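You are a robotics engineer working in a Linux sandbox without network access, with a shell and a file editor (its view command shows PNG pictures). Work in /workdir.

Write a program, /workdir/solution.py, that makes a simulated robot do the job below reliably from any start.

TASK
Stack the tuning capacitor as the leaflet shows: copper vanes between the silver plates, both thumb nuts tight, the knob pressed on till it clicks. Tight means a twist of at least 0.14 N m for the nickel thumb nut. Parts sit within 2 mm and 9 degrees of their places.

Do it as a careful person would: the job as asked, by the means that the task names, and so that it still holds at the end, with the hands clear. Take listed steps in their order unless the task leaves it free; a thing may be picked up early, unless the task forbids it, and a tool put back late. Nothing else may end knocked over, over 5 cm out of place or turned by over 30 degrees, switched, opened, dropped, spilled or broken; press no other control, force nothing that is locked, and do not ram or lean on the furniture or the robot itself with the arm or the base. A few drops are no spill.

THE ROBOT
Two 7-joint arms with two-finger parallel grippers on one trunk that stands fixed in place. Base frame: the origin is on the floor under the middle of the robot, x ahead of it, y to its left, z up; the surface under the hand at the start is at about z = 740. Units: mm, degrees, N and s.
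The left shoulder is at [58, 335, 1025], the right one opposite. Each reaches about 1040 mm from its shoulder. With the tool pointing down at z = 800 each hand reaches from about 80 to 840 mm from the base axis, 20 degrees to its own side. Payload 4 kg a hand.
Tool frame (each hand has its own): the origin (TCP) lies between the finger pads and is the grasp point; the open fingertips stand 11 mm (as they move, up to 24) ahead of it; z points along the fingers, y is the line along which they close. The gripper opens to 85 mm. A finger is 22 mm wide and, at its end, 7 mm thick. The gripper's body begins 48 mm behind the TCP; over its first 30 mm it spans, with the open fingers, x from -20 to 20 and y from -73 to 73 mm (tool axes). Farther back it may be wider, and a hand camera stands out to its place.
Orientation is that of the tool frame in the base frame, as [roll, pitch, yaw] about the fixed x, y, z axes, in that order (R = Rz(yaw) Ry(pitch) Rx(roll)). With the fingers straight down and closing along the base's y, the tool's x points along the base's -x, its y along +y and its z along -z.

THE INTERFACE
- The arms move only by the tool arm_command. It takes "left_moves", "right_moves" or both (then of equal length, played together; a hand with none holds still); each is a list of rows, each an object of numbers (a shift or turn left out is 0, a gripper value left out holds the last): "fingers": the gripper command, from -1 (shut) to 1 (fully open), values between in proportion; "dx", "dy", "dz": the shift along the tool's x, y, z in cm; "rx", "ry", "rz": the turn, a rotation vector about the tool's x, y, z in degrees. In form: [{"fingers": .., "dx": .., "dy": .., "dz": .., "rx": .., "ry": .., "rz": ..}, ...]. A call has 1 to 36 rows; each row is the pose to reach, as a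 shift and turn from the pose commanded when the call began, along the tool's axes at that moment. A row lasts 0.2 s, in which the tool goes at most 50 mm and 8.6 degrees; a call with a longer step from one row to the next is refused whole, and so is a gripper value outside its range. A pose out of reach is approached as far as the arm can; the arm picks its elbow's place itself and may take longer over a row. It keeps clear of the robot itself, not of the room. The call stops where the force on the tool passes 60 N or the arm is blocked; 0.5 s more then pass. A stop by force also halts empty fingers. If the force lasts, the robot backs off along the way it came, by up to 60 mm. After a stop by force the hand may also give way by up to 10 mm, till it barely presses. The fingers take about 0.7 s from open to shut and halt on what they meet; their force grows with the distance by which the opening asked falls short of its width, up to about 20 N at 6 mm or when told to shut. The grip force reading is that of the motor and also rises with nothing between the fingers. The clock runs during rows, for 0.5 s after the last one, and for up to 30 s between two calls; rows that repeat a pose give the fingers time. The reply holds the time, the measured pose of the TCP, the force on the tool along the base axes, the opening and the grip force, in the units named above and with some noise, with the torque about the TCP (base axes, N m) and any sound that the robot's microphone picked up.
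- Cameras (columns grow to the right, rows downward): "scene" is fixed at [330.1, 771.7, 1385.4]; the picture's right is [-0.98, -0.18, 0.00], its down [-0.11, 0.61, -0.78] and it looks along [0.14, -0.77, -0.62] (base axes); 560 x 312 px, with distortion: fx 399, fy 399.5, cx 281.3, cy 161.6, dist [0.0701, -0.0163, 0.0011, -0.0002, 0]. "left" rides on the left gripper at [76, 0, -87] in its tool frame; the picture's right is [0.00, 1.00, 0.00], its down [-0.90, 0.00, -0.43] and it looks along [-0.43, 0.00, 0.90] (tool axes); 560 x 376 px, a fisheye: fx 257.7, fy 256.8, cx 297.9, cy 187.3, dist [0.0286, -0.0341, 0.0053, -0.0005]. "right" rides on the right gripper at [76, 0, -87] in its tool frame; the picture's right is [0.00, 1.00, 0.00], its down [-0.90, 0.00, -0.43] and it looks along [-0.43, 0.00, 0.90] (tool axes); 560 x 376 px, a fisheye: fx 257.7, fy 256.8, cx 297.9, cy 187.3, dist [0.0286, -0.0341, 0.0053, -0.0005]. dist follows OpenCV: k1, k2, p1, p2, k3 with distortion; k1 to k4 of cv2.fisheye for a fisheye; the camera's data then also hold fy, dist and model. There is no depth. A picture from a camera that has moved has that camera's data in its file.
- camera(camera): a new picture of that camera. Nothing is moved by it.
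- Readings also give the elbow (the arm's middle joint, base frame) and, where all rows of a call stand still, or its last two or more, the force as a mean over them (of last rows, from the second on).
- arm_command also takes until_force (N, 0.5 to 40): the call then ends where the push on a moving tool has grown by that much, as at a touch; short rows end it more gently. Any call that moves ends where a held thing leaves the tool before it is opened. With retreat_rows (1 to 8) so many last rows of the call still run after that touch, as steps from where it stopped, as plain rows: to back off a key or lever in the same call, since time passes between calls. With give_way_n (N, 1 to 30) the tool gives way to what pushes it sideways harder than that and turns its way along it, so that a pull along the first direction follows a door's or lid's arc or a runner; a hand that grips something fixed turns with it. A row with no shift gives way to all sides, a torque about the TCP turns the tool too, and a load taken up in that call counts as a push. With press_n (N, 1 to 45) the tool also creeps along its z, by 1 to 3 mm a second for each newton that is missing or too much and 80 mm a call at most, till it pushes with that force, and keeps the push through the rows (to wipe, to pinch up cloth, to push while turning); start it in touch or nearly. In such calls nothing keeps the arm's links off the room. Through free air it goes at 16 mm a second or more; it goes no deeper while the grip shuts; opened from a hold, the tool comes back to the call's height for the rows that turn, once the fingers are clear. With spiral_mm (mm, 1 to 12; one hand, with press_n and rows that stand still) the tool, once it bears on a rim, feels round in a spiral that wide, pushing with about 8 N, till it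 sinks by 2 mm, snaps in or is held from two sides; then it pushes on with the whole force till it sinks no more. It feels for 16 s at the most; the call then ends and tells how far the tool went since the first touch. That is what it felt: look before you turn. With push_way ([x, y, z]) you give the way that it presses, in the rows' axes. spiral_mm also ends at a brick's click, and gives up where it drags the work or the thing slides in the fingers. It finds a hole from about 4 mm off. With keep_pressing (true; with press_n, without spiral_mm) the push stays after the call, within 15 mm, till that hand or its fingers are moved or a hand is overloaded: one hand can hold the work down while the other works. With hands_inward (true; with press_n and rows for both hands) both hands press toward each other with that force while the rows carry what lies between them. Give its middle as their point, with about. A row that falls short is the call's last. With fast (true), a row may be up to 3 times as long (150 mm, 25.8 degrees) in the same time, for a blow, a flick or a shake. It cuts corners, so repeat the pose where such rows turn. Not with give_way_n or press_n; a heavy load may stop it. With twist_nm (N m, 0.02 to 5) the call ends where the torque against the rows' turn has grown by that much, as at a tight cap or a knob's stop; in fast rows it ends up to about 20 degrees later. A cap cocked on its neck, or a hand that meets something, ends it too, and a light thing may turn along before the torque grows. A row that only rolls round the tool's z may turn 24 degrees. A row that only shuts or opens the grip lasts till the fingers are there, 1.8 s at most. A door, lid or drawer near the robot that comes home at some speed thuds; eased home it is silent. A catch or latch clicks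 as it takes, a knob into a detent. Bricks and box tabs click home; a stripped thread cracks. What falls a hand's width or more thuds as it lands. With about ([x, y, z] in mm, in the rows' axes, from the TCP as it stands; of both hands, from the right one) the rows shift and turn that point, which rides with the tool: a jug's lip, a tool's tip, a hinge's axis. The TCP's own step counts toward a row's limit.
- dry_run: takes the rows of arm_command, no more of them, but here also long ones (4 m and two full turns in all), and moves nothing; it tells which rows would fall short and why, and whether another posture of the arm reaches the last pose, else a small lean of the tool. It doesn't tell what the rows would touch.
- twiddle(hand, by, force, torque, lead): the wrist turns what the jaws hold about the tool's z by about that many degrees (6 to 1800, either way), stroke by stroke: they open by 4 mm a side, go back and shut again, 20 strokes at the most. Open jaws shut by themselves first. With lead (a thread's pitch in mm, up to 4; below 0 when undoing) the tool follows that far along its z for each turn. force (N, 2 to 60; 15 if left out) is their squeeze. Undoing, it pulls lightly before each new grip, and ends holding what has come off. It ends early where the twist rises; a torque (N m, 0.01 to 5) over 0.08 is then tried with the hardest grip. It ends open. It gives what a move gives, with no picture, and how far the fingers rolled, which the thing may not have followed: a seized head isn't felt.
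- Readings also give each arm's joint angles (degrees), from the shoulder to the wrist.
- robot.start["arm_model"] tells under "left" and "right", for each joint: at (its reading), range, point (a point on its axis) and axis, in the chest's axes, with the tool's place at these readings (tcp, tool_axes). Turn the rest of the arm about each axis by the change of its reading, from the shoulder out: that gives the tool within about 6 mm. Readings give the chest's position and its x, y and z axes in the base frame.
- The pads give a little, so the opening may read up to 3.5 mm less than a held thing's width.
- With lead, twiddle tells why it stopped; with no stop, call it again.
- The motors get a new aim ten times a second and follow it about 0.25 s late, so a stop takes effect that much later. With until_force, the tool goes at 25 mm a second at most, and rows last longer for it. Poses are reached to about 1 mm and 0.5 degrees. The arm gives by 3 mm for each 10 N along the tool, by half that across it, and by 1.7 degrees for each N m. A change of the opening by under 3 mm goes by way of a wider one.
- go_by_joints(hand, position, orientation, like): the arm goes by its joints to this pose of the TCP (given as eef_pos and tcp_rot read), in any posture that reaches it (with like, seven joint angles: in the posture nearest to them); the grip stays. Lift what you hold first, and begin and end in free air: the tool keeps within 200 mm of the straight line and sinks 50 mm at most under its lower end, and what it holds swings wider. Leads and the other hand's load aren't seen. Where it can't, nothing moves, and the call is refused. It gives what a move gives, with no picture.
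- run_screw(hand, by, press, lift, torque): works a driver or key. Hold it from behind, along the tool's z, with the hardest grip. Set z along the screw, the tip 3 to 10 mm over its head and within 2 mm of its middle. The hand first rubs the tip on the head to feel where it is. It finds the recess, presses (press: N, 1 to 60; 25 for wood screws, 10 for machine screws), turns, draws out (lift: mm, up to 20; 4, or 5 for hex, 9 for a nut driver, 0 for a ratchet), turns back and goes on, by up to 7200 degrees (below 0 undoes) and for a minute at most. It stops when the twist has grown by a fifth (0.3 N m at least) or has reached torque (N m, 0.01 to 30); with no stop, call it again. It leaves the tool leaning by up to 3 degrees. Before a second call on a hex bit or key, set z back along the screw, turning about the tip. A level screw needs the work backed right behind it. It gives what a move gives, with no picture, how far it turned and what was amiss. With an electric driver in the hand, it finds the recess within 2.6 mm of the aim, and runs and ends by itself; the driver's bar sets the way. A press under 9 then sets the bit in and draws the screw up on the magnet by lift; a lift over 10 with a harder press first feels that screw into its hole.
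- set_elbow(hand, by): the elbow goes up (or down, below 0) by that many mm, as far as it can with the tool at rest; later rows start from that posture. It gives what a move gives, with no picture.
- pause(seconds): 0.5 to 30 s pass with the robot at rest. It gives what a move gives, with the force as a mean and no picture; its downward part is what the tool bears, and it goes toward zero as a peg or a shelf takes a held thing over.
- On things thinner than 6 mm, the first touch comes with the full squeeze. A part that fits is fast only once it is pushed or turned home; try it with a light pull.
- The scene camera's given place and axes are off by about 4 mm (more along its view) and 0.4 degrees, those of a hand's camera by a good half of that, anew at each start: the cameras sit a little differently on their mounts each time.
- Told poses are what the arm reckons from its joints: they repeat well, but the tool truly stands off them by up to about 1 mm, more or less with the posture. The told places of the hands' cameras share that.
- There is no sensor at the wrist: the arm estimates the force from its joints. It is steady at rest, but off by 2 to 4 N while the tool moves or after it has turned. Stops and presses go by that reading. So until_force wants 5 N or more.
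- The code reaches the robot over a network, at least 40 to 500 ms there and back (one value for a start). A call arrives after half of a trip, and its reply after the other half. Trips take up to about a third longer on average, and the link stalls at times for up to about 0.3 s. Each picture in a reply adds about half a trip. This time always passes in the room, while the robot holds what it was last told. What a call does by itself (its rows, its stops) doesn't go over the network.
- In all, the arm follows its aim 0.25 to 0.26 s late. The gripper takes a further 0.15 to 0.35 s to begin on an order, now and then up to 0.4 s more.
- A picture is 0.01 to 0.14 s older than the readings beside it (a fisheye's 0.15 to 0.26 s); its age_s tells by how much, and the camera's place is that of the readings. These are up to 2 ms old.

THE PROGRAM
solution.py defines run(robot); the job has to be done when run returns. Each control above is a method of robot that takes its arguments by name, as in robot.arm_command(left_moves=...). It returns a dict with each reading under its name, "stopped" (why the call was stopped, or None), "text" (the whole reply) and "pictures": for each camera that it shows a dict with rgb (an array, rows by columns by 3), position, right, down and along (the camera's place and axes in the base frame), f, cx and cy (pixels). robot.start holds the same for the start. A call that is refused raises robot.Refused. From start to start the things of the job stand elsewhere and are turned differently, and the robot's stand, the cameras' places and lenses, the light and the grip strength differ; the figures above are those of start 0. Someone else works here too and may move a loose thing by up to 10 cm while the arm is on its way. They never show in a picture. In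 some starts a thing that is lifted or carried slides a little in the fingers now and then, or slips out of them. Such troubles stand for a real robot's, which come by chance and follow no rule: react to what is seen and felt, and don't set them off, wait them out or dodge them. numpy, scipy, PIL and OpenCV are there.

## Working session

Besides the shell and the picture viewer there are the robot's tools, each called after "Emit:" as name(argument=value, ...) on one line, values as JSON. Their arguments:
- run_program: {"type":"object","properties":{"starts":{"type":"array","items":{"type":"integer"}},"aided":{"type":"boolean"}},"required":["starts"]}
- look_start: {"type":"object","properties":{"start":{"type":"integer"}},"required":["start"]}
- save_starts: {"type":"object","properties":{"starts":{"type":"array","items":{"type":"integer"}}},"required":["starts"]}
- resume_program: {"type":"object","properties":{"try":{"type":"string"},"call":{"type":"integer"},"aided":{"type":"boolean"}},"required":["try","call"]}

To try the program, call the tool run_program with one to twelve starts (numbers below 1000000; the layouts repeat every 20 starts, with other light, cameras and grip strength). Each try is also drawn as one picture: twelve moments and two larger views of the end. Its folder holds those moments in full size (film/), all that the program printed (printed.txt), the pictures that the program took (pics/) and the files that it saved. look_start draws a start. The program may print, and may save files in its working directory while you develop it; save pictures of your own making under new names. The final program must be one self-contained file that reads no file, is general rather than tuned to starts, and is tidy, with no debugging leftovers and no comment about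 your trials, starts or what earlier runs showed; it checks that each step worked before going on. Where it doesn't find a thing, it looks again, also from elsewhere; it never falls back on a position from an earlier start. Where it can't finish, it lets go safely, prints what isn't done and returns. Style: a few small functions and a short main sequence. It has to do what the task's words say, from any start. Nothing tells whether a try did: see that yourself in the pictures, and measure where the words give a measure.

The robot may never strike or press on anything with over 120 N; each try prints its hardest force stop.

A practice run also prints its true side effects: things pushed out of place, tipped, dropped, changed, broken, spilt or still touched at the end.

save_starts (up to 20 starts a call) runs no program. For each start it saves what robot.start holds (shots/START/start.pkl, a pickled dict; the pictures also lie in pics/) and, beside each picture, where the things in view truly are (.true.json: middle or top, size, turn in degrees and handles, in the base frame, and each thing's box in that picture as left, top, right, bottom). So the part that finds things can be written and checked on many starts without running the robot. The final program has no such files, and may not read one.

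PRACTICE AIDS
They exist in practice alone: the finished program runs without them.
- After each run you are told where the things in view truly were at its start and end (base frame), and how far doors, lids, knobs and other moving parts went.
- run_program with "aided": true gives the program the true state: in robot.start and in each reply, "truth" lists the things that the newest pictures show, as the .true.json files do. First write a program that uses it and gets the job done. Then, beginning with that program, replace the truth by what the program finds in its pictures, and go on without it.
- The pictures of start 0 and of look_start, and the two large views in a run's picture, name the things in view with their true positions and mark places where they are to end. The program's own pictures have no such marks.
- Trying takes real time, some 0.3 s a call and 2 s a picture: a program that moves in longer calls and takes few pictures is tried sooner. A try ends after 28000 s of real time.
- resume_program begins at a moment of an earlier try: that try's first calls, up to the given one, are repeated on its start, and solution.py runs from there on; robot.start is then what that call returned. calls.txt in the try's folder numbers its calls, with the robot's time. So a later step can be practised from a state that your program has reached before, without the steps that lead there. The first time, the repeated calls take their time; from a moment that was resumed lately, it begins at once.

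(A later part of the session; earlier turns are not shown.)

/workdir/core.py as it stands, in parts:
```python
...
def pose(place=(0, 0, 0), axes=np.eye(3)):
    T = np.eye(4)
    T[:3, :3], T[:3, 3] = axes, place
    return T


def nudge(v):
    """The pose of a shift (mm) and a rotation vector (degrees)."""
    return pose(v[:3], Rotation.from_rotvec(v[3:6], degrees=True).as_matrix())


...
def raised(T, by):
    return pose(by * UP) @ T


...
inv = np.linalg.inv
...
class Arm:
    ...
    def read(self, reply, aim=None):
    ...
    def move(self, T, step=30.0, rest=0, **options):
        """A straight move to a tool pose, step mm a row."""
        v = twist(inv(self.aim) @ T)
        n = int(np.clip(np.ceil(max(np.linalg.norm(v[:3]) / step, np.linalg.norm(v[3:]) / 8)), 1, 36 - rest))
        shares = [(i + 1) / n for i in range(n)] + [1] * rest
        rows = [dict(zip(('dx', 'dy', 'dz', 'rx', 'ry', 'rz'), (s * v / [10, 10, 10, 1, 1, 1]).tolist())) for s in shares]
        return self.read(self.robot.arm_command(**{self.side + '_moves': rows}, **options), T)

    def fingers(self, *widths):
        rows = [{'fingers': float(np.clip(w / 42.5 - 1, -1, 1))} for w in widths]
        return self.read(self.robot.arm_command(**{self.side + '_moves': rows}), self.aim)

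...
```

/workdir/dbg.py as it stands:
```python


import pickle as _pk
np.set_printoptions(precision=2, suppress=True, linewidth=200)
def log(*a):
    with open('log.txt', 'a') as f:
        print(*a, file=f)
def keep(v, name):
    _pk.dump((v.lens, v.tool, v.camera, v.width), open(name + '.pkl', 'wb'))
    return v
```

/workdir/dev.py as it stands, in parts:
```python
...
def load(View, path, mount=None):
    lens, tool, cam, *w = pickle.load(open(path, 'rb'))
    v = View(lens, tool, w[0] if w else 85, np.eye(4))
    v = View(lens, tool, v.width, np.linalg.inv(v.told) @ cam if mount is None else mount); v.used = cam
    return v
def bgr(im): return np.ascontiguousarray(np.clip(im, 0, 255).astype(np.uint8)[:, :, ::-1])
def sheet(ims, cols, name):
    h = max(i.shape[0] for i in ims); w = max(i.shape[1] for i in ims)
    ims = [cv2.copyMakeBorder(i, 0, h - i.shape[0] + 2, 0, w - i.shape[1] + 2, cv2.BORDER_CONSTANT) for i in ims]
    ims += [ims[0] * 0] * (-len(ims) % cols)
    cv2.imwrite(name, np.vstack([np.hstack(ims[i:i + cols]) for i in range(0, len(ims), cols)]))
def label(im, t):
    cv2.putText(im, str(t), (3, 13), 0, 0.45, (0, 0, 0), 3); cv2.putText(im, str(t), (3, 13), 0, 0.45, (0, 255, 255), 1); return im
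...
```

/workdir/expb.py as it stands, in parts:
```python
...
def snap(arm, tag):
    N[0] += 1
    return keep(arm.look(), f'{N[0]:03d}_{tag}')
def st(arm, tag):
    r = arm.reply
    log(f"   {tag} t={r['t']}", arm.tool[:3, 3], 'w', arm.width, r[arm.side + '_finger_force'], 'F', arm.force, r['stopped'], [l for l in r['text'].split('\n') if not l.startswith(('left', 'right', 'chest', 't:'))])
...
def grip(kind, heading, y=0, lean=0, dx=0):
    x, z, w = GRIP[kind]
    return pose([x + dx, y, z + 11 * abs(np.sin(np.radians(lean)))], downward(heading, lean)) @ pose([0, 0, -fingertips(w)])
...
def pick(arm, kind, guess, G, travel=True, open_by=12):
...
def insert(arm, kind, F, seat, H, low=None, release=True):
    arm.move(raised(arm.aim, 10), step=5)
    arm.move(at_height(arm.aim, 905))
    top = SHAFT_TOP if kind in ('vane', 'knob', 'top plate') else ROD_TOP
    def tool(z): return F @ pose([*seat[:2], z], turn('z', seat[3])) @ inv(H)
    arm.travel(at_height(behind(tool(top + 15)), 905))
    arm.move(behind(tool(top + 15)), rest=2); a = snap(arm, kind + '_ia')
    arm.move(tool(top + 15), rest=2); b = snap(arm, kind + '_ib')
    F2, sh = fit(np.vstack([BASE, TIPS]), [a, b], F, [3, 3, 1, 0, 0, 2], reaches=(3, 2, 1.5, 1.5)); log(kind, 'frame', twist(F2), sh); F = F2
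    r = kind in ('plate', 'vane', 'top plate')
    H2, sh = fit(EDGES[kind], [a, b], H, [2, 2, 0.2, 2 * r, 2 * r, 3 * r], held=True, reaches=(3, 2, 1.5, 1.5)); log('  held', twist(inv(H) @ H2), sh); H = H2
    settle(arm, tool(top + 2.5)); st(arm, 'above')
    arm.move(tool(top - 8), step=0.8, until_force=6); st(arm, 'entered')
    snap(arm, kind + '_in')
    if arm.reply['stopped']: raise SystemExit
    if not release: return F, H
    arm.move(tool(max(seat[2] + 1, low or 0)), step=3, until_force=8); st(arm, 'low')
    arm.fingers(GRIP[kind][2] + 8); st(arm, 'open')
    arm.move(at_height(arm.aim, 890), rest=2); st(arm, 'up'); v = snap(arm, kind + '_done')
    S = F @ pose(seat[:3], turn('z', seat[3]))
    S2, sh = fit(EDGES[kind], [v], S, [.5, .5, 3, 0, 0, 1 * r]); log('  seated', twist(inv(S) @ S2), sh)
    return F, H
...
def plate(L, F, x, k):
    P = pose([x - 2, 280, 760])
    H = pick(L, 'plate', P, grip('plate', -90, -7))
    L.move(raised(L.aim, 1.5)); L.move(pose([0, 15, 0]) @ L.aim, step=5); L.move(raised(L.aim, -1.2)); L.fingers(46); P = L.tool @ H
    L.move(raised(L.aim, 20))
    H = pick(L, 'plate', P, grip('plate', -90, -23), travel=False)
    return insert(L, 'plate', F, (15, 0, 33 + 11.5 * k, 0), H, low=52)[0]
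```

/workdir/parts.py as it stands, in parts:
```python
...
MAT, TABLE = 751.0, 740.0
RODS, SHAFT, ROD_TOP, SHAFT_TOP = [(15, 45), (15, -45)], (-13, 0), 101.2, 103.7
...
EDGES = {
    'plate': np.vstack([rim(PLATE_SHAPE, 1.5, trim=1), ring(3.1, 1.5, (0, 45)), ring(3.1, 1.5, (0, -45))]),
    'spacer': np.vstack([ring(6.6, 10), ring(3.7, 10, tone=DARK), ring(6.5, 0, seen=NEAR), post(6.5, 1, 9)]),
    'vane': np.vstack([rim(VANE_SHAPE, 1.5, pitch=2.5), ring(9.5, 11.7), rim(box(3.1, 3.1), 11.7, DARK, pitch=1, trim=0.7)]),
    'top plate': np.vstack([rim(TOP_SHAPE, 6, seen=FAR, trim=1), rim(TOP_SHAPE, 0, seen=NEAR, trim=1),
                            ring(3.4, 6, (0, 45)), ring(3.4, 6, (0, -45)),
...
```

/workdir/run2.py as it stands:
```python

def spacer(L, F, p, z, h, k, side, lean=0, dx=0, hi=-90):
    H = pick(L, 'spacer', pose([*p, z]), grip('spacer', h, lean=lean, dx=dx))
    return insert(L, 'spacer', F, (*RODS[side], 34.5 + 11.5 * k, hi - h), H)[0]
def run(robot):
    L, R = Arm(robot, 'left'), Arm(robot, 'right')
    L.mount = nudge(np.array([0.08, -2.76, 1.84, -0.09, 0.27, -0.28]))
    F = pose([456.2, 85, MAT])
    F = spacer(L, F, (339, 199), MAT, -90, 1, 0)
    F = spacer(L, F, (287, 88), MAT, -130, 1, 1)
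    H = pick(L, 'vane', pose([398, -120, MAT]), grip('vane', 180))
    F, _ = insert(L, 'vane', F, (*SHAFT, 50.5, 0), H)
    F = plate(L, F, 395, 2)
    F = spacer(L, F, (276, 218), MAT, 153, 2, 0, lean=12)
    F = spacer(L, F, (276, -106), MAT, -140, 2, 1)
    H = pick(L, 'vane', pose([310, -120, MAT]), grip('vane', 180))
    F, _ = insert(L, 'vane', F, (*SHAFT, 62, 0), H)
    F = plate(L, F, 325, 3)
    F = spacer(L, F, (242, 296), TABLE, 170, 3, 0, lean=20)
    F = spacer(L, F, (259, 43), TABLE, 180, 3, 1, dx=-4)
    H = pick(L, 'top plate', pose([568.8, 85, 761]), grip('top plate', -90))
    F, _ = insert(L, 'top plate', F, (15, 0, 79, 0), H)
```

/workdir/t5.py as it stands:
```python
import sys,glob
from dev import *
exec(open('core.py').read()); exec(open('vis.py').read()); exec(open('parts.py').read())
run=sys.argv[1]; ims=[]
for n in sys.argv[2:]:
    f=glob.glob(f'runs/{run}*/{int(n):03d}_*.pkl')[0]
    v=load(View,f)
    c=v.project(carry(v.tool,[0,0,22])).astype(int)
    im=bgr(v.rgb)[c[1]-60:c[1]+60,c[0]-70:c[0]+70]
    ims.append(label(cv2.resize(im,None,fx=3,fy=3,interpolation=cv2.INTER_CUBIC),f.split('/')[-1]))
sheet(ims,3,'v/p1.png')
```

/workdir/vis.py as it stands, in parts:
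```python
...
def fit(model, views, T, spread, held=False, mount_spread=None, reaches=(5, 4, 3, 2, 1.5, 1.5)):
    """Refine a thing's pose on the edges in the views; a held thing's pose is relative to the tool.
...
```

View /workdir/v/p1.png

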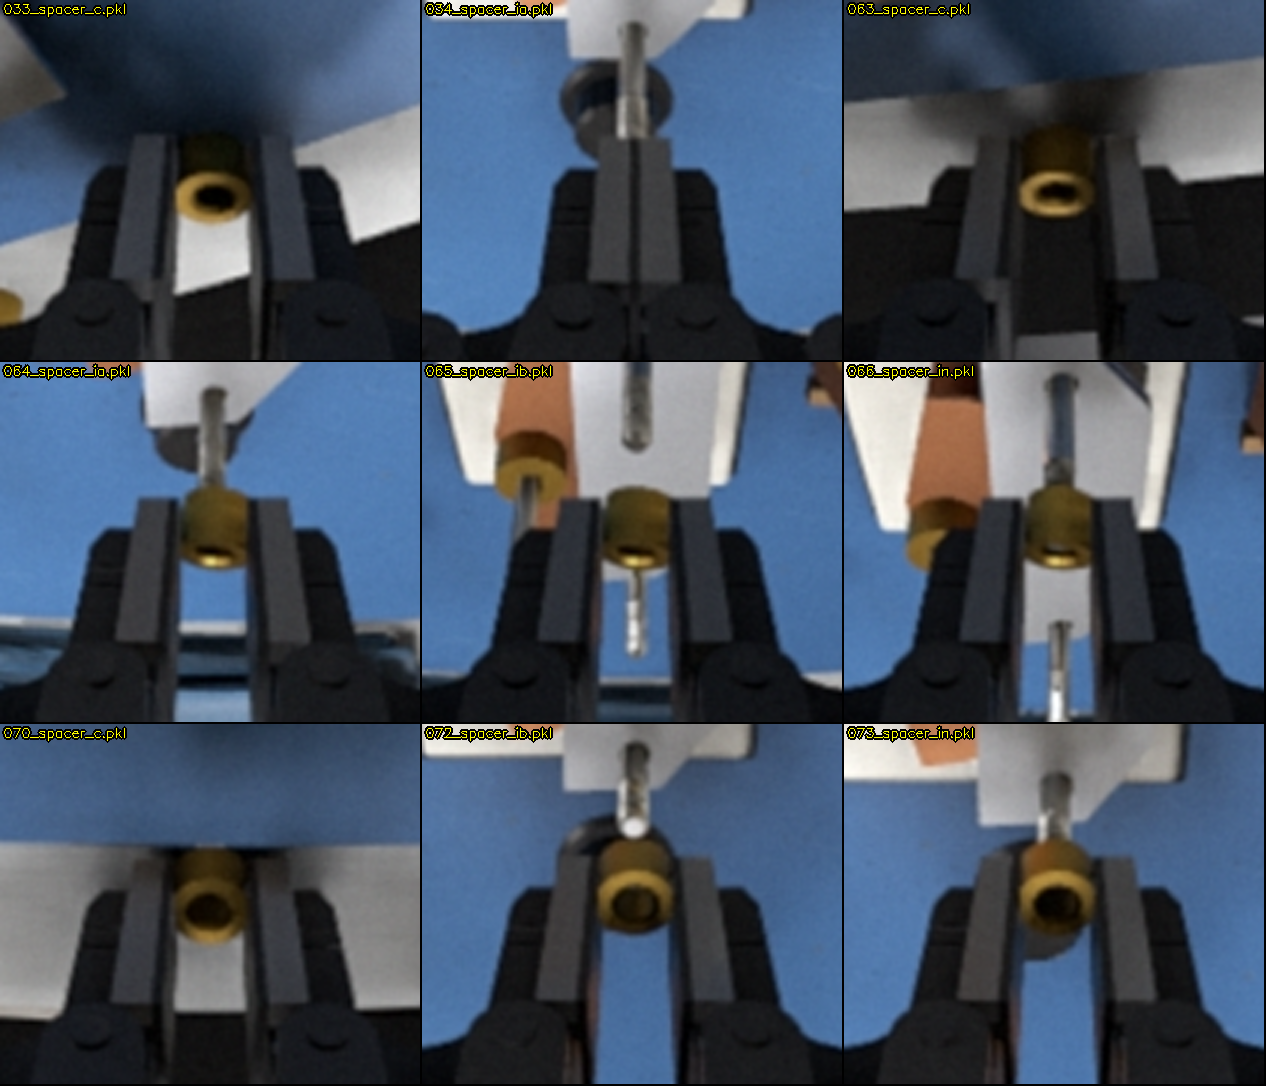

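```bash
cd /workdir && cat > run3.py <<'E'
def run(robot):
    L, R = Arm(robot, 'left'), Arm(robot, 'right')
    L.mount = nudge(np.array([0.08, -2.76, 1.84, -0.09, 0.27, -0.28]))
    snap(L, 's')
    for i in range(5):
        L.move(raised(L.aim, 2 if i < 3 else 10), step=5, rest=1); st(L, 'lift'); snap(L, 's')
    for i in range(3):
        L.move(raised(L.aim, 30), rest=1); st(L, 'lift'); snap(L, 's')
E
cat core.py vis.py parts.py dbg.py expb.py run3.py > solution.py
cat > reach.py <<'E'
import json,glob,numpy as np
for s in range(20):
    th=[]
    for f in glob.glob(f'shots/{s}/**/*.true.json',recursive=True):
        for t in json.load(open(f))['things']:
            if not any(t['name']==u['name'] and t['centre']==u['centre'] for u in th): th.append(t)
    out=[]
    for t in th:
        c=np.array(t['centre']); 
        dl=np.linalg.norm([c[0]-60,c[1]-330,60]); dr=np.linalg.norm([c[0]-60,c[1]+330,60])
        if t['name']=='capacitor frame': out.insert(0,f"F{c[:2]} {t['yaw']+90:.0f} L{dl:.0f} R{dr:.0f}")
        elif not 270<dl<700 or (t['tilt'] and 'spacer' in t['name']): out.append(f"{t['name'].split()[-1][:2]}{'*' if t['tilt'] else ''}({c[0]:.0f},{c[1]:.0f},{c[2]:.0f}) L{dl:.0f} R{dr:.0f}")
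    print(s,sum('spacer' in t['name'] for t in th),'; '.join(out))
E
python reach.py
```

```text
0 8 F[456.  85.] 0 L470 R577; sp(242,296,745) L195 R655; sp(276,218,756) L251 R592
1 8 F[456.  85.] 0 L470 R577; sp(274,190,756) L263 R566; sp*(259,140,746) L282 R514
2 8 F[456.  85.] 0 L470 R577; sp*(234,320,746) L184 R676; sp(272,205,756) L253 R579; sp*(257,274,746) L213 R638
3 8 F[456.  85.] 0 L470 R577
4 8 F[456.  85.] 0 L470 R577
5 8 F[456.  85.] 0 L470 R577; sp(242,199,745) L232 R563
6 8 F[506.  85.] 0 L512 R612; sp(663,-62,745) L722 R663; sp*(285,69,746) L350 R462
7 8 F[456.  35.] 0 L497 R542; sp(243,191,745) L238 R555
8 8 F[456.  85.] 0 L470 R577; sp(252,346,745) L202 R705
9 8 F[561. 138.] -1 L540 R688; sp*(360,28,746) L430 R471; sp*(746,341,746) L689 R961
10 8 F[556.  35.] 0 L580 R619; sp*(726,85,745) L712 R787; sp*(731,-107,746) L803 R710; va(602,-170,757) L740 R568
11 8 F[429.  93.] 180 L443 R565
12 8 F[456.  35.] 0 L497 R542; sp*(628,120,745) L609 R727; sp*(248,263,745) L208 R625
13 8 F[381.  80.] 183 L411 R524; sp(257,169,745) L261 R540; sp(274,354,756) L224 R719
14 8 F[506. 135.] 0 L490 R647; sp*(657,236,746) L607 R825; sp(300,309,745) L248 R685
15 8 F[456.  35.] 0 L497 R542; sp*(479,328,746) L423 R782
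16 8 F[423. 104.] 82 L432 R569; sp*(680,164,746) L645 R795; sp*(691,80,746) L681 R755
17 8 F[456. -15.] 0 L529 R510; va(502,-220,757) L708 R459; sp*(625,-138,745) L736 R600
18 8 F[525.  91.] -73 L526 R630; sp(782,192,756) L738 R893; sp*(462,260,746) L412 R716; sp(808,149,745) L772 R890; va(614,-120,757) L716 R595; sp(743,-52,756) L785 R740; va(702,-120,757) L786 R678; sp*(448,327,745) L393 R765
19 8 F[456.  85.] 0 L470 R577; sp(236,207,745) L223 R568
```

Emit:
resume_program(try="007_start0", call=310)

```text
start 0: the program ran to its end; ended at 489 s after 17 calls; force stops 0; side effects: tc spacer is still touched; picture: runs/008_start0/film.png
truly, at the start (base frame, mm): capacitor frame middle [456.0, 85.0, 802.0], turned -90.0 degrees; fixed plate middle [325.0, 280.0, 761.0], turned -90.0 degrees; brass spacer middle [512.0, 202.0, 756.0], turned -178.0 degrees; brass spacer middle [287.0, 88.0, 756.0], turned 138.0 degrees; copper moving vane middle [326.0, -120.0, 757.0], turned -90.0 degrees; fixed plate middle [395.0, 280.0, 761.0], turned -90.0 degrees; brass spacer middle [259.0, 43.0, 745.0], turned 17.0 degrees; brass spacer middle [276.0, -106.0, 756.0], turned -81.0 degrees; copper moving vane middle [414.0, -120.0, 757.0], turned -90.0 degrees; fixed plate middle [465.0, 280.0, 761.0], turned -90.0 degrees; brass spacer middle [242.0, 296.0, 745.0], turned -60.0 degrees; brass spacer middle [342.0, 106.0, 756.0], turned 83.0 degrees; copper moving vane middle [502.0, -120.0, 757.0], turned -90.0 degrees; fixed plate middle [535.0, 280.0, 761.0], turned -90.0 degrees; brass spacer middle [276.0, 218.0, 756.0], turned 110.0 degrees; brass spacer middle [339.0, 199.0, 756.0], turned 153.0 degrees
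truly, at the end (base frame, mm): capacitor frame middle [456.0, 85.0, 802.0], turned -90.0 degrees; fixed plate middle [325.0, 280.0, 761.0], turned -90.0 degrees; copper moving vane middle [326.0, -120.0, 757.0], turned -90.0 degrees; fixed plate middle [473.0, 85.0, 806.0], turned -90.0 degrees; brass spacer middle [259.0, 43.0, 745.0], turned 17.0 degrees; brass spacer middle [276.0, -106.0, 756.0], turned -81.0 degrees; copper moving vane middle [459.0, 85.0, 806.0], turned -90.0 degrees; fixed plate middle [473.0, 85.0, 795.0], turned -90.0 degrees; brass spacer middle [242.0, 296.0, 745.0], turned -60.0 degrees; copper moving vane middle [459.0, 85.0, 794.0], turned -90.0 degrees; fixed plate middle [473.0, 85.0, 784.0], turned -90.0 degrees; brass spacer middle [276.0, 218.0, 872.0], turned 110.0 degrees; top plate middle [553.0, 85.0, 764.0], turned -90.0 degrees; nickel thumb nut middle [307.0, -27.0, 757.0], turned -90.0 degrees; nickel thumb nut middle [363.0, -27.0, 757.0], turned -90.0 degrees; skirted knob middle [465.0, -33.0, 761.0], turned -90.0 degrees
```

```bash
cd /workdir && cut -c1-200 runs/008_start0/log.txt; python t5.py 008 1 2 3 4 5 6 7 8 9
```

```text
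   lift t=476.1 [280.4 216.1 782.5] w 12.8 19.8 F [ 0.2 -0.9 -0.9] None []
   lift t=477.8 [280.3 216.1 784.5] w 12.8 20.0 F [-0.2 -0.8 -1.1] None []
   lift t=479.4 [281.5 216.2 785.7] w 12.8 19.8 F [-0.6 -0.5 -0.4] None []
   lift t=481.3 [281.  216.  795.8] w 12.8 20.4 F [-0.5 -0.7 -1.5] None []
   lift t=483.2 [281.1 215.6 806.6] w 12.8 20.1 F [ 0.4 -0.1 -1.9] None []
   lift t=484.9 [281.2 215.9 836.6] w 12.8 20.0 F [ 0.  -0.7  0.1] None []
   lift t=486.6 [280.4 215.9 866.3] w 12.8 20.0 F [ 1.1 -0.7 -0.2] None []
   lift t=488.3 [279.9 215.7 895.7] w 12.8 20.2 F [ 0.5 -1.  -2.2] None []
```

View /workdir/v/p1.png

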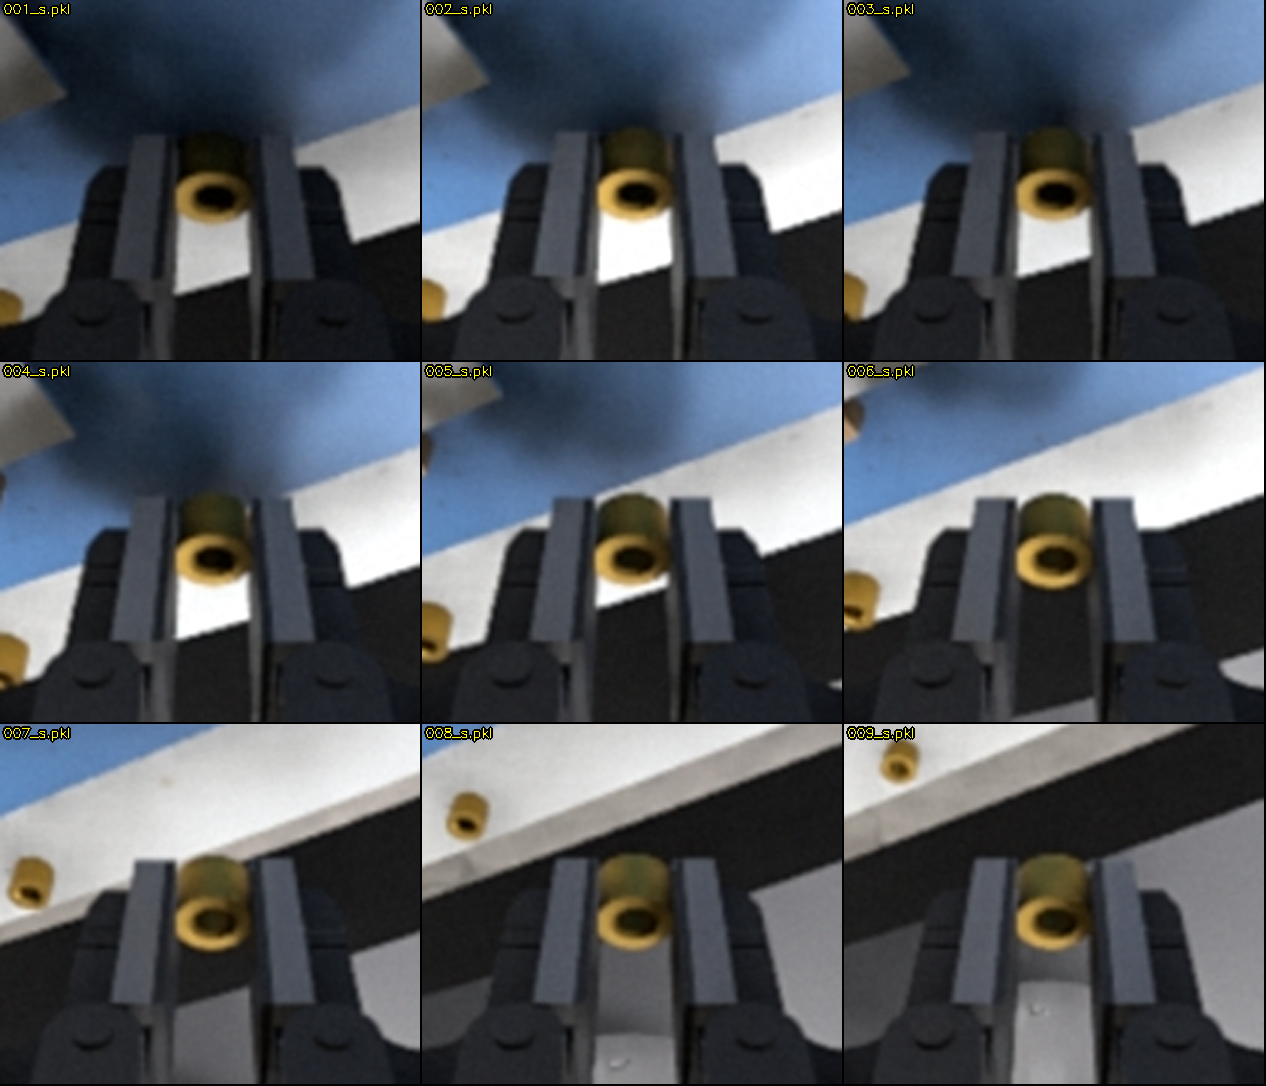

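```bash
cd /workdir && python - <<'E'
s=open('expb.py').read()
s=s.replace("    if arm.reply['stopped']: raise SystemExit\n","""    if arm.reply['stopped'] and kind != 'nut':
        arm.read(arm.robot.arm_command(left_moves=[{}] * 2, press_n=6, spiral_mm=2.5)); st(arm, 'spiral'); log(arm.reply['text']); snap(arm, kind + '_sp')
""")
open('expb.py','w').write(s)
open('run2.py','w').write('''
def spacer(L, F, p, z, h, k, side, lean=0, dx=0, hi=-90):
    H = pick(L, 'spacer', pose([*p, z]), grip('spacer', h, lean=lean, dx=dx))
    return insert(L, 'spacer', F, (*RODS[side], 34.5 + 11.5 * k, hi - h), H)[0]
def run(robot):
    L, R = Arm(robot, 'left'), Arm(robot, 'right')
    L.mount = nudge(np.array([0.08, -2.76, 1.84, -0.09, 0.27, -0.28]))
    F = pose([456.2, 85, MAT])
    H = inv(L.tool) @ pose([276.2, 218.1, 751.3])
    L.move(raised(L.aim, 6), step=2)
    F = insert(L, 'spacer', F, (*RODS[0], 34.5 + 23, -90 - 153), H)[0]
    F = spacer(L, F, (276, -106), MAT, -140, 2, 1)
    H = pick(L, 'vane', pose([310, -120, MAT]), grip('vane', 180))
    F, _ = insert(L, 'vane', F, (*SHAFT, 62, 0), H)
    F = plate(L, F, 325, 3)
    F = spacer(L, F, (242, 296), TABLE, 170, 3, 0, lean=20)
    F = spacer(L, F, (259, 43), TABLE, 180, 3, 1, dx=-4)
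    H = pick(L, 'top plate', pose([568.8, 85, 761]), grip('top plate', -90))
    F, _ = insert(L, 'top plate', F, (15, 0, 79, 0), H)
    H = pick(L, 'nut', pose([363, -27, MAT]), grip('nut', 180))
    F, _ = insert(L, 'nut', F, (*RODS[1], 85, -30), H, release=False)
''')
E
cat core.py vis.py parts.py dbg.py expb.py run2.py > solution.py
```

```text
(no output)
```

Emit:
resume_program(try="007_start0", call=310)

```text
start 0: the program ran to its end; ended at 786 s after 206 calls; force stops 0; side effects: tc nut is still touched; picture: runs/009_start0/film.png
truly, at the start (base frame, mm): capacitor frame middle [456.0, 85.0, 802.0], turned -90.0 degrees; fixed plate middle [325.0, 280.0, 761.0], turned -90.0 degrees; brass spacer middle [512.0, 202.0, 756.0], turned -178.0 degrees; brass spacer middle [287.0, 88.0, 756.0], turned 138.0 degrees; copper moving vane middle [326.0, -120.0, 757.0], turned -90.0 degrees; fixed plate middle [395.0, 280.0, 761.0], turned -90.0 degrees; brass spacer middle [259.0, 43.0, 745.0], turned 17.0 degrees; brass spacer middle [276.0, -106.0, 756.0], turned -81.0 degrees; copper moving vane middle [414.0, -120.0, 757.0], turned -90.0 degrees; fixed plate middle [465.0, 280.0, 761.0], turned -90.0 degrees; brass spacer middle [242.0, 296.0, 745.0], turned -60.0 degrees; brass spacer middle [342.0, 106.0, 756.0], turned 83.0 degrees; copper moving vane middle [502.0, -120.0, 757.0], turned -90.0 degrees; fixed plate middle [535.0, 280.0, 761.0], turned -90.0 degrees; brass spacer middle [276.0, 218.0, 756.0], turned 110.0 degrees; brass spacer middle [339.0, 199.0, 756.0], turned 153.0 degrees
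truly, at the end (base frame, mm): capacitor frame middle [456.0, 85.0, 802.0], turned -90.0 degrees; fixed plate middle [473.0, 85.0, 818.0], turned -90.0 degrees; copper moving vane middle [459.0, 85.0, 818.0], turned -90.0 degrees; fixed plate middle [473.0, 85.0, 806.0], turned -90.0 degrees; brass spacer middle [471.0, 40.0, 823.0], turned 113.0 degrees; copper moving vane middle [459.0, 85.0, 806.0], turned -90.0 degrees; fixed plate middle [473.0, 85.0, 795.0], turned -90.0 degrees; brass spacer middle [471.0, 130.0, 823.0], turned 38.0 degrees; copper moving vane middle [459.0, 85.0, 794.0], turned -90.0 degrees; fixed plate middle [473.0, 85.0, 784.0], turned -90.0 degrees; top plate middle [441.0, -5.0, 773.0], turned -59.0 degrees; nickel thumb nut middle [307.0, -27.0, 757.0], turned -90.0 degrees; nickel thumb nut middle [471.0, 40.0, 850.0], turned -120.0 degrees; skirted knob middle [465.0, -34.0, 761.0], turned -90.0 degrees; blue job board middle [435.0, 85.0, 750.0], turned -90.0 degrees; folded blue t-shirt middle [434.0, -364.0, 769.0], turned -89.0 degrees
```

```bash
cd /workdir && cut -c1-260 runs/009_start0/log.txt | grep -v "   down\|   up\|   open\|frame\|settle\|above" | tail -52; ls runs/009_start0/*.pkl | xargs -n1 basename | tail -16 | tr '\n' ' '
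```

```text
   entered t=539.3 [470.8  40.4 869.7] w 12.1 19.6 F [-0.3 -1.3 -0.8] None []
   low t=543.0 [471.   39.8 835.7] w 12.1 19.7 F [ 0.  -0.5  0.4] None []
  seated [ 0.21 -0.27  0.13  0.    0.   -0.  ] 0.827051152785619
vane a [ 309.94 -120.14  752.03    0.      0.      0.12] 0.9071428571428571
vane ab [ 309.98 -120.11  752.22    0.      0.      0.09] 0.9300847691057366
   shut t=561.8 [ 310.2 -120.   780.1] w 18.7 20.2 F [ 1.1 -0.8  1.1] None []
  held [ 0.01  0.16  0.01 -0.   -0.   -0.06] 0.9439252336448598 [-0.22 -0.   27.87]
  held [-0.01 -0.05  0.03  0.21  1.03  0.08] 0.7954137809516848
   entered t=576.3 [443.   85.2 874.7] w 18.7 19.8 F [0.1 0.8 0.3] None []
   low t=579.8 [443.   85.3 841.6] w 18.7 19.6 F [-0.7 -1.8 -0.9] None []
  seated [-0.09  0.05  0.15  0.    0.   -0.12] 0.7881072599320186
plate a [323.3  280.25 761.35   0.     0.     0.03] 0.9794520547945206
plate ab [323.28 280.26 761.45   0.     0.     0.05] 0.9901639344262295
   shut t=600.1 [325.2 273.2 779.9] w 36.1 20.1 F [ 0.2  1.  -0.4] None []
  held [ 0.17 -0.04 -0.03  0.    0.    0.  ] 1.0 [ 7.02 -1.76 18.48]
plate ab [323.65 294.88 761.37   0.    -0.     0.07] 1.0
   shut t=613.3 [325.6 271.7 780. ] w 36.1 19.9 F [-0.1  0.1  1.2] None []
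  held [ 0.02 -0.06 -0.01 -0.    0.    0.12] 0.9921875 [23.12 -1.93 18.64]
  held [ 0.12 -0.02 -0.19 -0.38  0.93  0.06] 0.8597519348640392
   entered t=631.1 [472.6  61.8 862.4] w 36.1 20.5 F [0.1 0.  0.3] None []
   low t=634.2 [472.6  61.9 838.5] w 36.1 19.7 F [-0.9 -0.9 -0.4] None []
  seated [-0.33  0.52 -0.2   0.    0.    0.01] 0.8652701817718441
spacer a [241.4  296.62 739.81   0.     0.     0.  ] 0.859375
spacer ab [241.74 296.56 740.8    0.     0.     0.  ] 0.9224806201550387
   shut t=656.2 [249.5 294.9 769.5] w 12.8 19.9 F [-0.6  0.2 -1.4] None []
  held [-0.19 -0.25  0.    0.    0.   -0.  ] 0.93748985324894 [ 2.29  0.03 29.72]
  held [ 0.08 -0.49 -0.01  0.    0.   -0.  ] 0.6659507936901516
   entered t=674.4 [470.8 138.1 872.8] w 12.8 19.9 F [ 0.6 -0.5  0.4] None []
   low t=677.3 [471.1 137.5 849.7] w 12.8 19.5 F [0.6 0.4 1.4] None []
  seated [-0.08 -0.03 -0.76  0.    0.    0.  ] 0.8801857263613969
spacer a [258.65  42.97 740.18   0.     0.     0.  ] 1.0
spacer ab [258.68  42.78 741.41   0.     0.     0.  ] 0.9652173913043478
   shut t=695.2 [254.5  43.3 767.7] w 12.1 20.3 F [0.4 0.7 0.7] None []
  held [-0.04  0.53 -0.    0.    0.    0.  ] 0.9428571428571428 [ 4.15 -0.04 26.29]
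  held [ 0.33  0.01 -0.01  0.    0.    0.  ] 0.8690142718950907
   entered t=712.6 [471.   35.9 870.1] w 12.1 19.5 F [ 0.2  2.5 -0.2] None []
   low t=715.5 [471.1  35.6 847.4] w 12.1 19.5 F [-2.4 -0.8  0.7] None []
  seated [-0.03 -0.16  0.13  0.    0.    0.  ] 0.9079705803592999
top plate a [568.77  85.25 761.24   0.     0.     0.  ] 0.920001651769803
top plate ab [568.84  85.28 761.11   0.     0.     0.05] 0.8769727029182293
   shut t=733.7 [553.7  85.5 782.9] w 50.8 20.1 F [-0.9 -1.2  0.4] None []
  held [ 0.43 -0.07  0.01  0.   -0.   -0.16] 0.8086357589731824 [-0.34 15.61 21.75]
  held [-0.95  0.62 -0.02 -0.53 -0.37 -0.04] 0.23588116448602556
   entered t=748.2 [457.2  84.4 869.1] w 0.0 13.5 F [ 2.  -1.   1.5] None []
   low t=750.2 [458.4  84.1 865.2] w 0.0 13.0 F [ 3.8  1.1 -2.2] stopped in row 4 (left hand): the force on the tool changed by as much as was asked; the commanded pose now lies on the row's line, as far along as the tool got ["stopped in row 4 (left hand): th
  seated [ 0.02  0.16 -0.22  0.    0.   -0.15] 0.2473978396551109
nut a [363.12 -26.84 751.47   0.     0.     0.  ] 1.0
nut ab [363.12 -27.01 751.27   0.     0.     0.  ] 0.9915254237288136
   shut t=769.7 [363.  -26.7 779.5] w 22.0 19.4 F [0.1 1.4 0.9] None []
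  held [0.07 0.22 0.   0.   0.   0.  ] 1.0 [ 0.19  0.09 28.23]
  held [-0.28  0.29 -0.    0.    0.    0.  ] 0.9715249011630105
   entered t=785.3 [471.4  40.  871.9] w 22.0 19.6 F [-0.3  0.2  0.2] None []
044_top plate_c.pkl 045_top plate_ia.pkl 046_top plate_ib.pkl 047_top plate_in.pkl 048_top plate_done.pkl 049_nut_a.pkl 050_nut_b.pkl 051_nut_c.pkl 052_nut_ia.pkl 053_nut_ib.pkl 054_nut_in.pkl 
```

```bash
cd /workdir && cat > t6.py <<'E'
import sys,glob
from dev import *
exec(open('core.py').read())
run=sys.argv[1]; ims=[]
for n in sys.argv[2:]:
    f=glob.glob(f'runs/{run}*/{int(n):03d}_*.pkl')[0]
    v=load(View,f)
    ims.append(label(bgr(v.rgb),f.split('/')[-1]+f' w{v.width}'))
sheet(ims,2 if len(ims)<=4 else 3,'v/p1.png')
E
python t6.py 009 43 44 45 46 48 54; grep -n "" runs/009_start0/calls.txt | sed -n '478,500p' | cut -c1-100
```

```text
478:478 730.0 s arm_command
479:479 731.6 s arm_command
480:480 733.7 s arm_command
481:481 734.0 s camera
482:482 735.4 s arm_command
483:483 737.0 s arm_command
484:484 739.1 s go_by_joints
485:485 740.5 s arm_command
486:486 740.9 s camera
487:487 742.9 s arm_command
488:488 743.2 s camera
489:489 744.6 s arm_command
490:490 748.2 s arm_command
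491:491 748.5 s camera
492:492 750.2 s arm_command
493:493 752.0 s arm_command
494:494 753.5 s arm_command
495:495 753.8 s camera
496:496 755.0 s arm_command
497:497 759.3 s go_by_joints
498:498 760.9 s arm_command
499:499 762.7 s arm_command
500:500 763.0 s camera
```

View /workdir/v/p1.png

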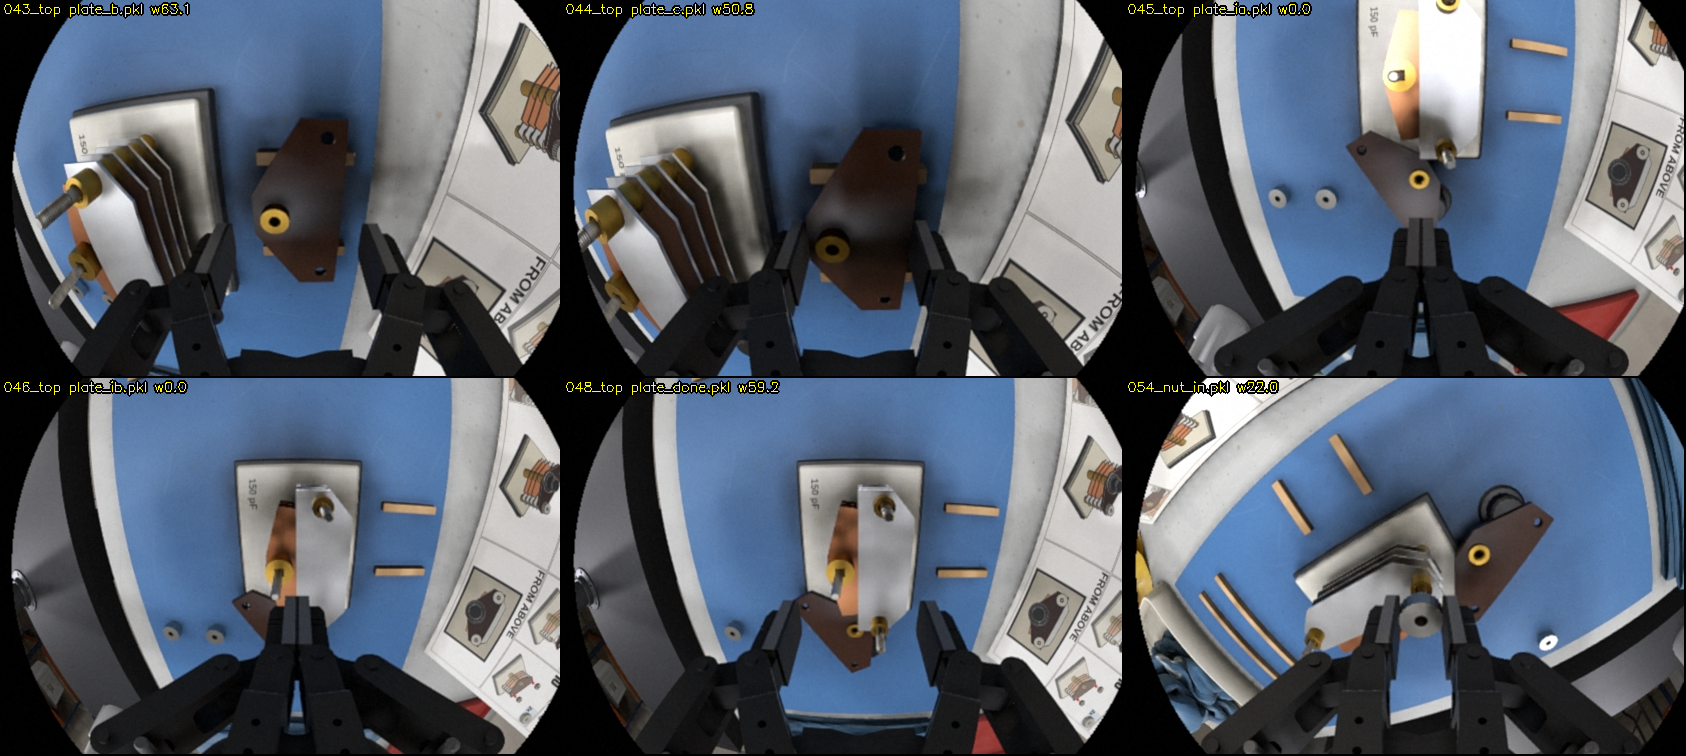

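```bash
cd /workdir && cat > run2.py <<'E'
def run(robot):
    L, R = Arm(robot, 'left'), Arm(robot, 'right')
    L.mount = nudge(np.array([0.08, -2.76, 1.84, -0.09, 0.27, -0.28]))
    F = pose([456.2, 85, MAT])
    L.move(raised(L.aim, -7), step=2, until_force=8); st(L, 'deeper'); L.fingers(0)
    H = inv(L.tool) @ pose([568.84, 85.28, 761.1])
    H, sh = fit(EDGES['top plate'], [snap(L, 'c')], H, [2, 2, 0.1, 0, 0, 3], held=True)
    F, _ = insert(L, 'top plate', F, (15, 0, 79, 0), H)
    H = pick(L, 'nut', pose([363, -27, MAT]), grip('nut', 180))
    F, _ = insert(L, 'nut', F, (*RODS[1], 85, -30), H, release=False)
    L.move(raised(L.aim, -9), step=0.6, until_force=6); st(L, 'nut down'); log('nut z', (L.tool @ H)[2, 3] - MAT)
    for i in range(3):
        L.read(robot.twiddle(hand='left', by=1080, force=20, torque=0.2, lead=1.0)); st(L, 'twiddle'); log(L.joints); snap(L, 'tw')
E
cat core.py vis.py parts.py dbg.py expb.py run2.py > solution.py
```

```text
(no output)
```

Emit:
resume_program(try="009_start0", call=479)

```text
start 0: the program ran to its end; ended at 1000 s after 45 calls; force stops 0; side effects: none; picture: runs/010_start0/film.png
truly, at the start (base frame, mm): capacitor frame middle [456.0, 85.0, 802.0], turned -90.0 degrees; fixed plate middle [325.0, 280.0, 761.0], turned -90.0 degrees; brass spacer middle [512.0, 202.0, 756.0], turned -178.0 degrees; brass spacer middle [287.0, 88.0, 756.0], turned 138.0 degrees; copper moving vane middle [326.0, -120.0, 757.0], turned -90.0 degrees; fixed plate middle [395.0, 280.0, 761.0], turned -90.0 degrees; brass spacer middle [259.0, 43.0, 745.0], turned 17.0 degrees; brass spacer middle [276.0, -106.0, 756.0], turned -81.0 degrees; copper moving vane middle [414.0, -120.0, 757.0],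 turned -90.0 degrees; fixed plate middle [465.0, 280.0, 761.0], turned -90.0 degrees; brass spacer middle [242.0, 296.0, 745.0], turned -60.0 degrees; brass spacer middle [342.0, 106.0, 756.0], turned 83.0 degrees; copper moving vane middle [502.0, -120.0, 757.0], turned -90.0 degrees; fixed plate middle [535.0, 280.0, 761.0], turned -90.0 degrees; brass spacer middle [276.0, 218.0, 756.0], turned 110.0 degrees; brass spacer middle [339.0, 199.0, 756.0], turned 153.0 degrees
truly, at the end (base frame, mm): capacitor frame middle [456.0, 85.0, 802.0], turned -90.0 degrees; fixed plate middle [325.0, 275.0, 761.0], turned -84.0 degrees; copper moving vane middle [460.0, 85.0, 817.0], turned -90.0 degrees; fixed plate middle [473.0, 85.0, 807.0], turned -90.0 degrees; copper moving vane middle [460.0, 85.0, 806.0], turned -90.0 degrees; fixed plate middle [474.0, 85.0, 795.0], turned -90.0 degrees; copper moving vane middle [460.0, 85.0, 794.0], turned -90.0 degrees; fixed plate middle [473.0, 85.0, 784.0], turned -90.0 degrees; brass spacer middle [471.0, 130.0, 813.0], turned -132.0 degrees; top plate middle [456.0, 85.0, 832.0], turned -90.0 degrees; nickel thumb nut middle [307.0, -27.0, 757.0], turned -90.0 degrees; nickel thumb nut middle [471.0, 40.0, 840.0], turned 51.0 degrees; skirted knob middle [465.0, -33.0, 761.0], turned -90.0 degrees; blue job board middle [435.0, 85.0, 750.0], turned -90.0 degrees; folded blue t-shirt middle [434.0, -364.0, 769.0], turned -89.0 degrees; folded blue t-shirt middle [451.0, -359.0, 749.0], turned -91.0 degrees
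```

```bash
cd /workdir; cut -c1-420 runs/010_start0/log.txt | grep -v "   down\|   up\|   open\|settle"; ls runs/010_start0/*.pkl | xargs -n1 basename | tr '\n' ' '; head -3 runs/010_start0/calls.txt; sed -n '476,484p' runs/010_start0/calls.txt
```

```text
   deeper t=727.9 [553.7  85.1 775.7] w 63.1 0.1 F [ 1.  -0.2  0.3] None []
top plate frame [456.22  85.12 751.23   0.     0.    -0.03] 0.5686580134543255
  held [ 0.01 -0.37 -0.03 -0.19  0.01  0.05] 0.8808402954365896
   above t=740.5 [455.4  85.4 872.1] w 50.8 19.9 F [ 0.3 -0.4 -0.5] None []
   entered t=744.1 [455.3  84.9 861.8] w 50.8 19.7 F [-1.1  0.9  0.4] None []
   low t=746.6 [455.8  85.7 846. ] w 50.8 19.9 F [-0.1 -1.2 -1.4] None []
  seated [-0.4  -0.42 -1.96  0.    0.    0.25] 0.7478152526455162
nut a [363.28 -26.92 751.48   0.     0.     0.  ] 1.0
nut ab [363.3  -27.06 751.5    0.     0.     0.  ] 1.0
   shut t=766.0 [363.3 -26.9 779.6] w 22.0 19.5 F [ 0.1 -0.2  0.6] None []
  held [0.04 0.24 0.   0.   0.   0.  ] 1.0 [ 0.03  0.02 28.1 ]
nut frame [456.22  85.11 750.84   0.     0.    -0.02] 0.7654269654594459
  held [-0.31 -0.01  0.    0.    0.    0.  ] 0.8610647860027495
   above t=777.9 [471.5  40.  882.1] w 22.0 19.7 F [-1.1 -1.8  0.8] None []
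   entered t=781.5 [471.4  40.1 871.6] w 22.0 19.6 F [ 0.3 -1.2 -0.7] None []
   nut down t=785.5 [471.3  39.7 868.9] w 22.0 19.4 F [ 0.3  1.  -0.3] stopped in row 13 (left hand): the force on the tool changed by as much as was asked; the commanded pose now lies on the row's line, as far along as the tool got ["stopped in row 13 (left hand): the force on the tool changed by as much as was asked; the commanded pose now lies on the row's line, as far along as the tool got"]
nut z 89.80394738655468
   twiddle t=847.5 [471.2  40.2 868.3] w 34.1 0.0 F [-1.   4.3 -1.5] None ['fingers rolled: 930.0', 'strokes: 6']
[  3.8  50.1 -57.7  88.9  45.   66.2 169.8]
   twiddle t=918.6 [471.4  40.  866.6] w 33.7 0.1 F [-1.2  6.  -0.4] None ['fingers rolled: 900.0', 'strokes: 6']
[  3.4  51.1 -58.7  88.4  45.6  67.1 169.7]
   twiddle t=999.6 [471.5  40.  865.8] w 32.8 0.0 F [-1.1  5.2 -0.9] the twist at the wrist rose to the torque asked for ['fingers rolled: 860.0', 'strokes: 7', 'stopped: the twist at the wrist rose to the torque asked for']
[  3.5  50.5 -57.7  88.8  44.9  65.9 170. ]
001_c.pkl 002_top plate_ia.pkl 003_top plate_ib.pkl 004_top plate_in.pkl 005_top plate_done.pkl 006_nut_a.pkl 007_nut_b.pkl 008_nut_c.pkl 009_nut_ia.pkl 010_nut_ib.pkl 011_nut_in.pkl 012_tw.pkl 013_tw.pkl 014_tw.pkl 1 12.2 s go_by_joints
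2 15.4 s go_by_joints
3 16.6 s arm_command
476 723.2 s arm_command
477 723.5 s camera
478 724.7 s arm_command
479 726.3 s arm_command
480 727.9 s arm_command
481 730.0 s arm_command
482 730.3 s camera
483 731.7 s arm_command
484 733.4 s arm_command
```

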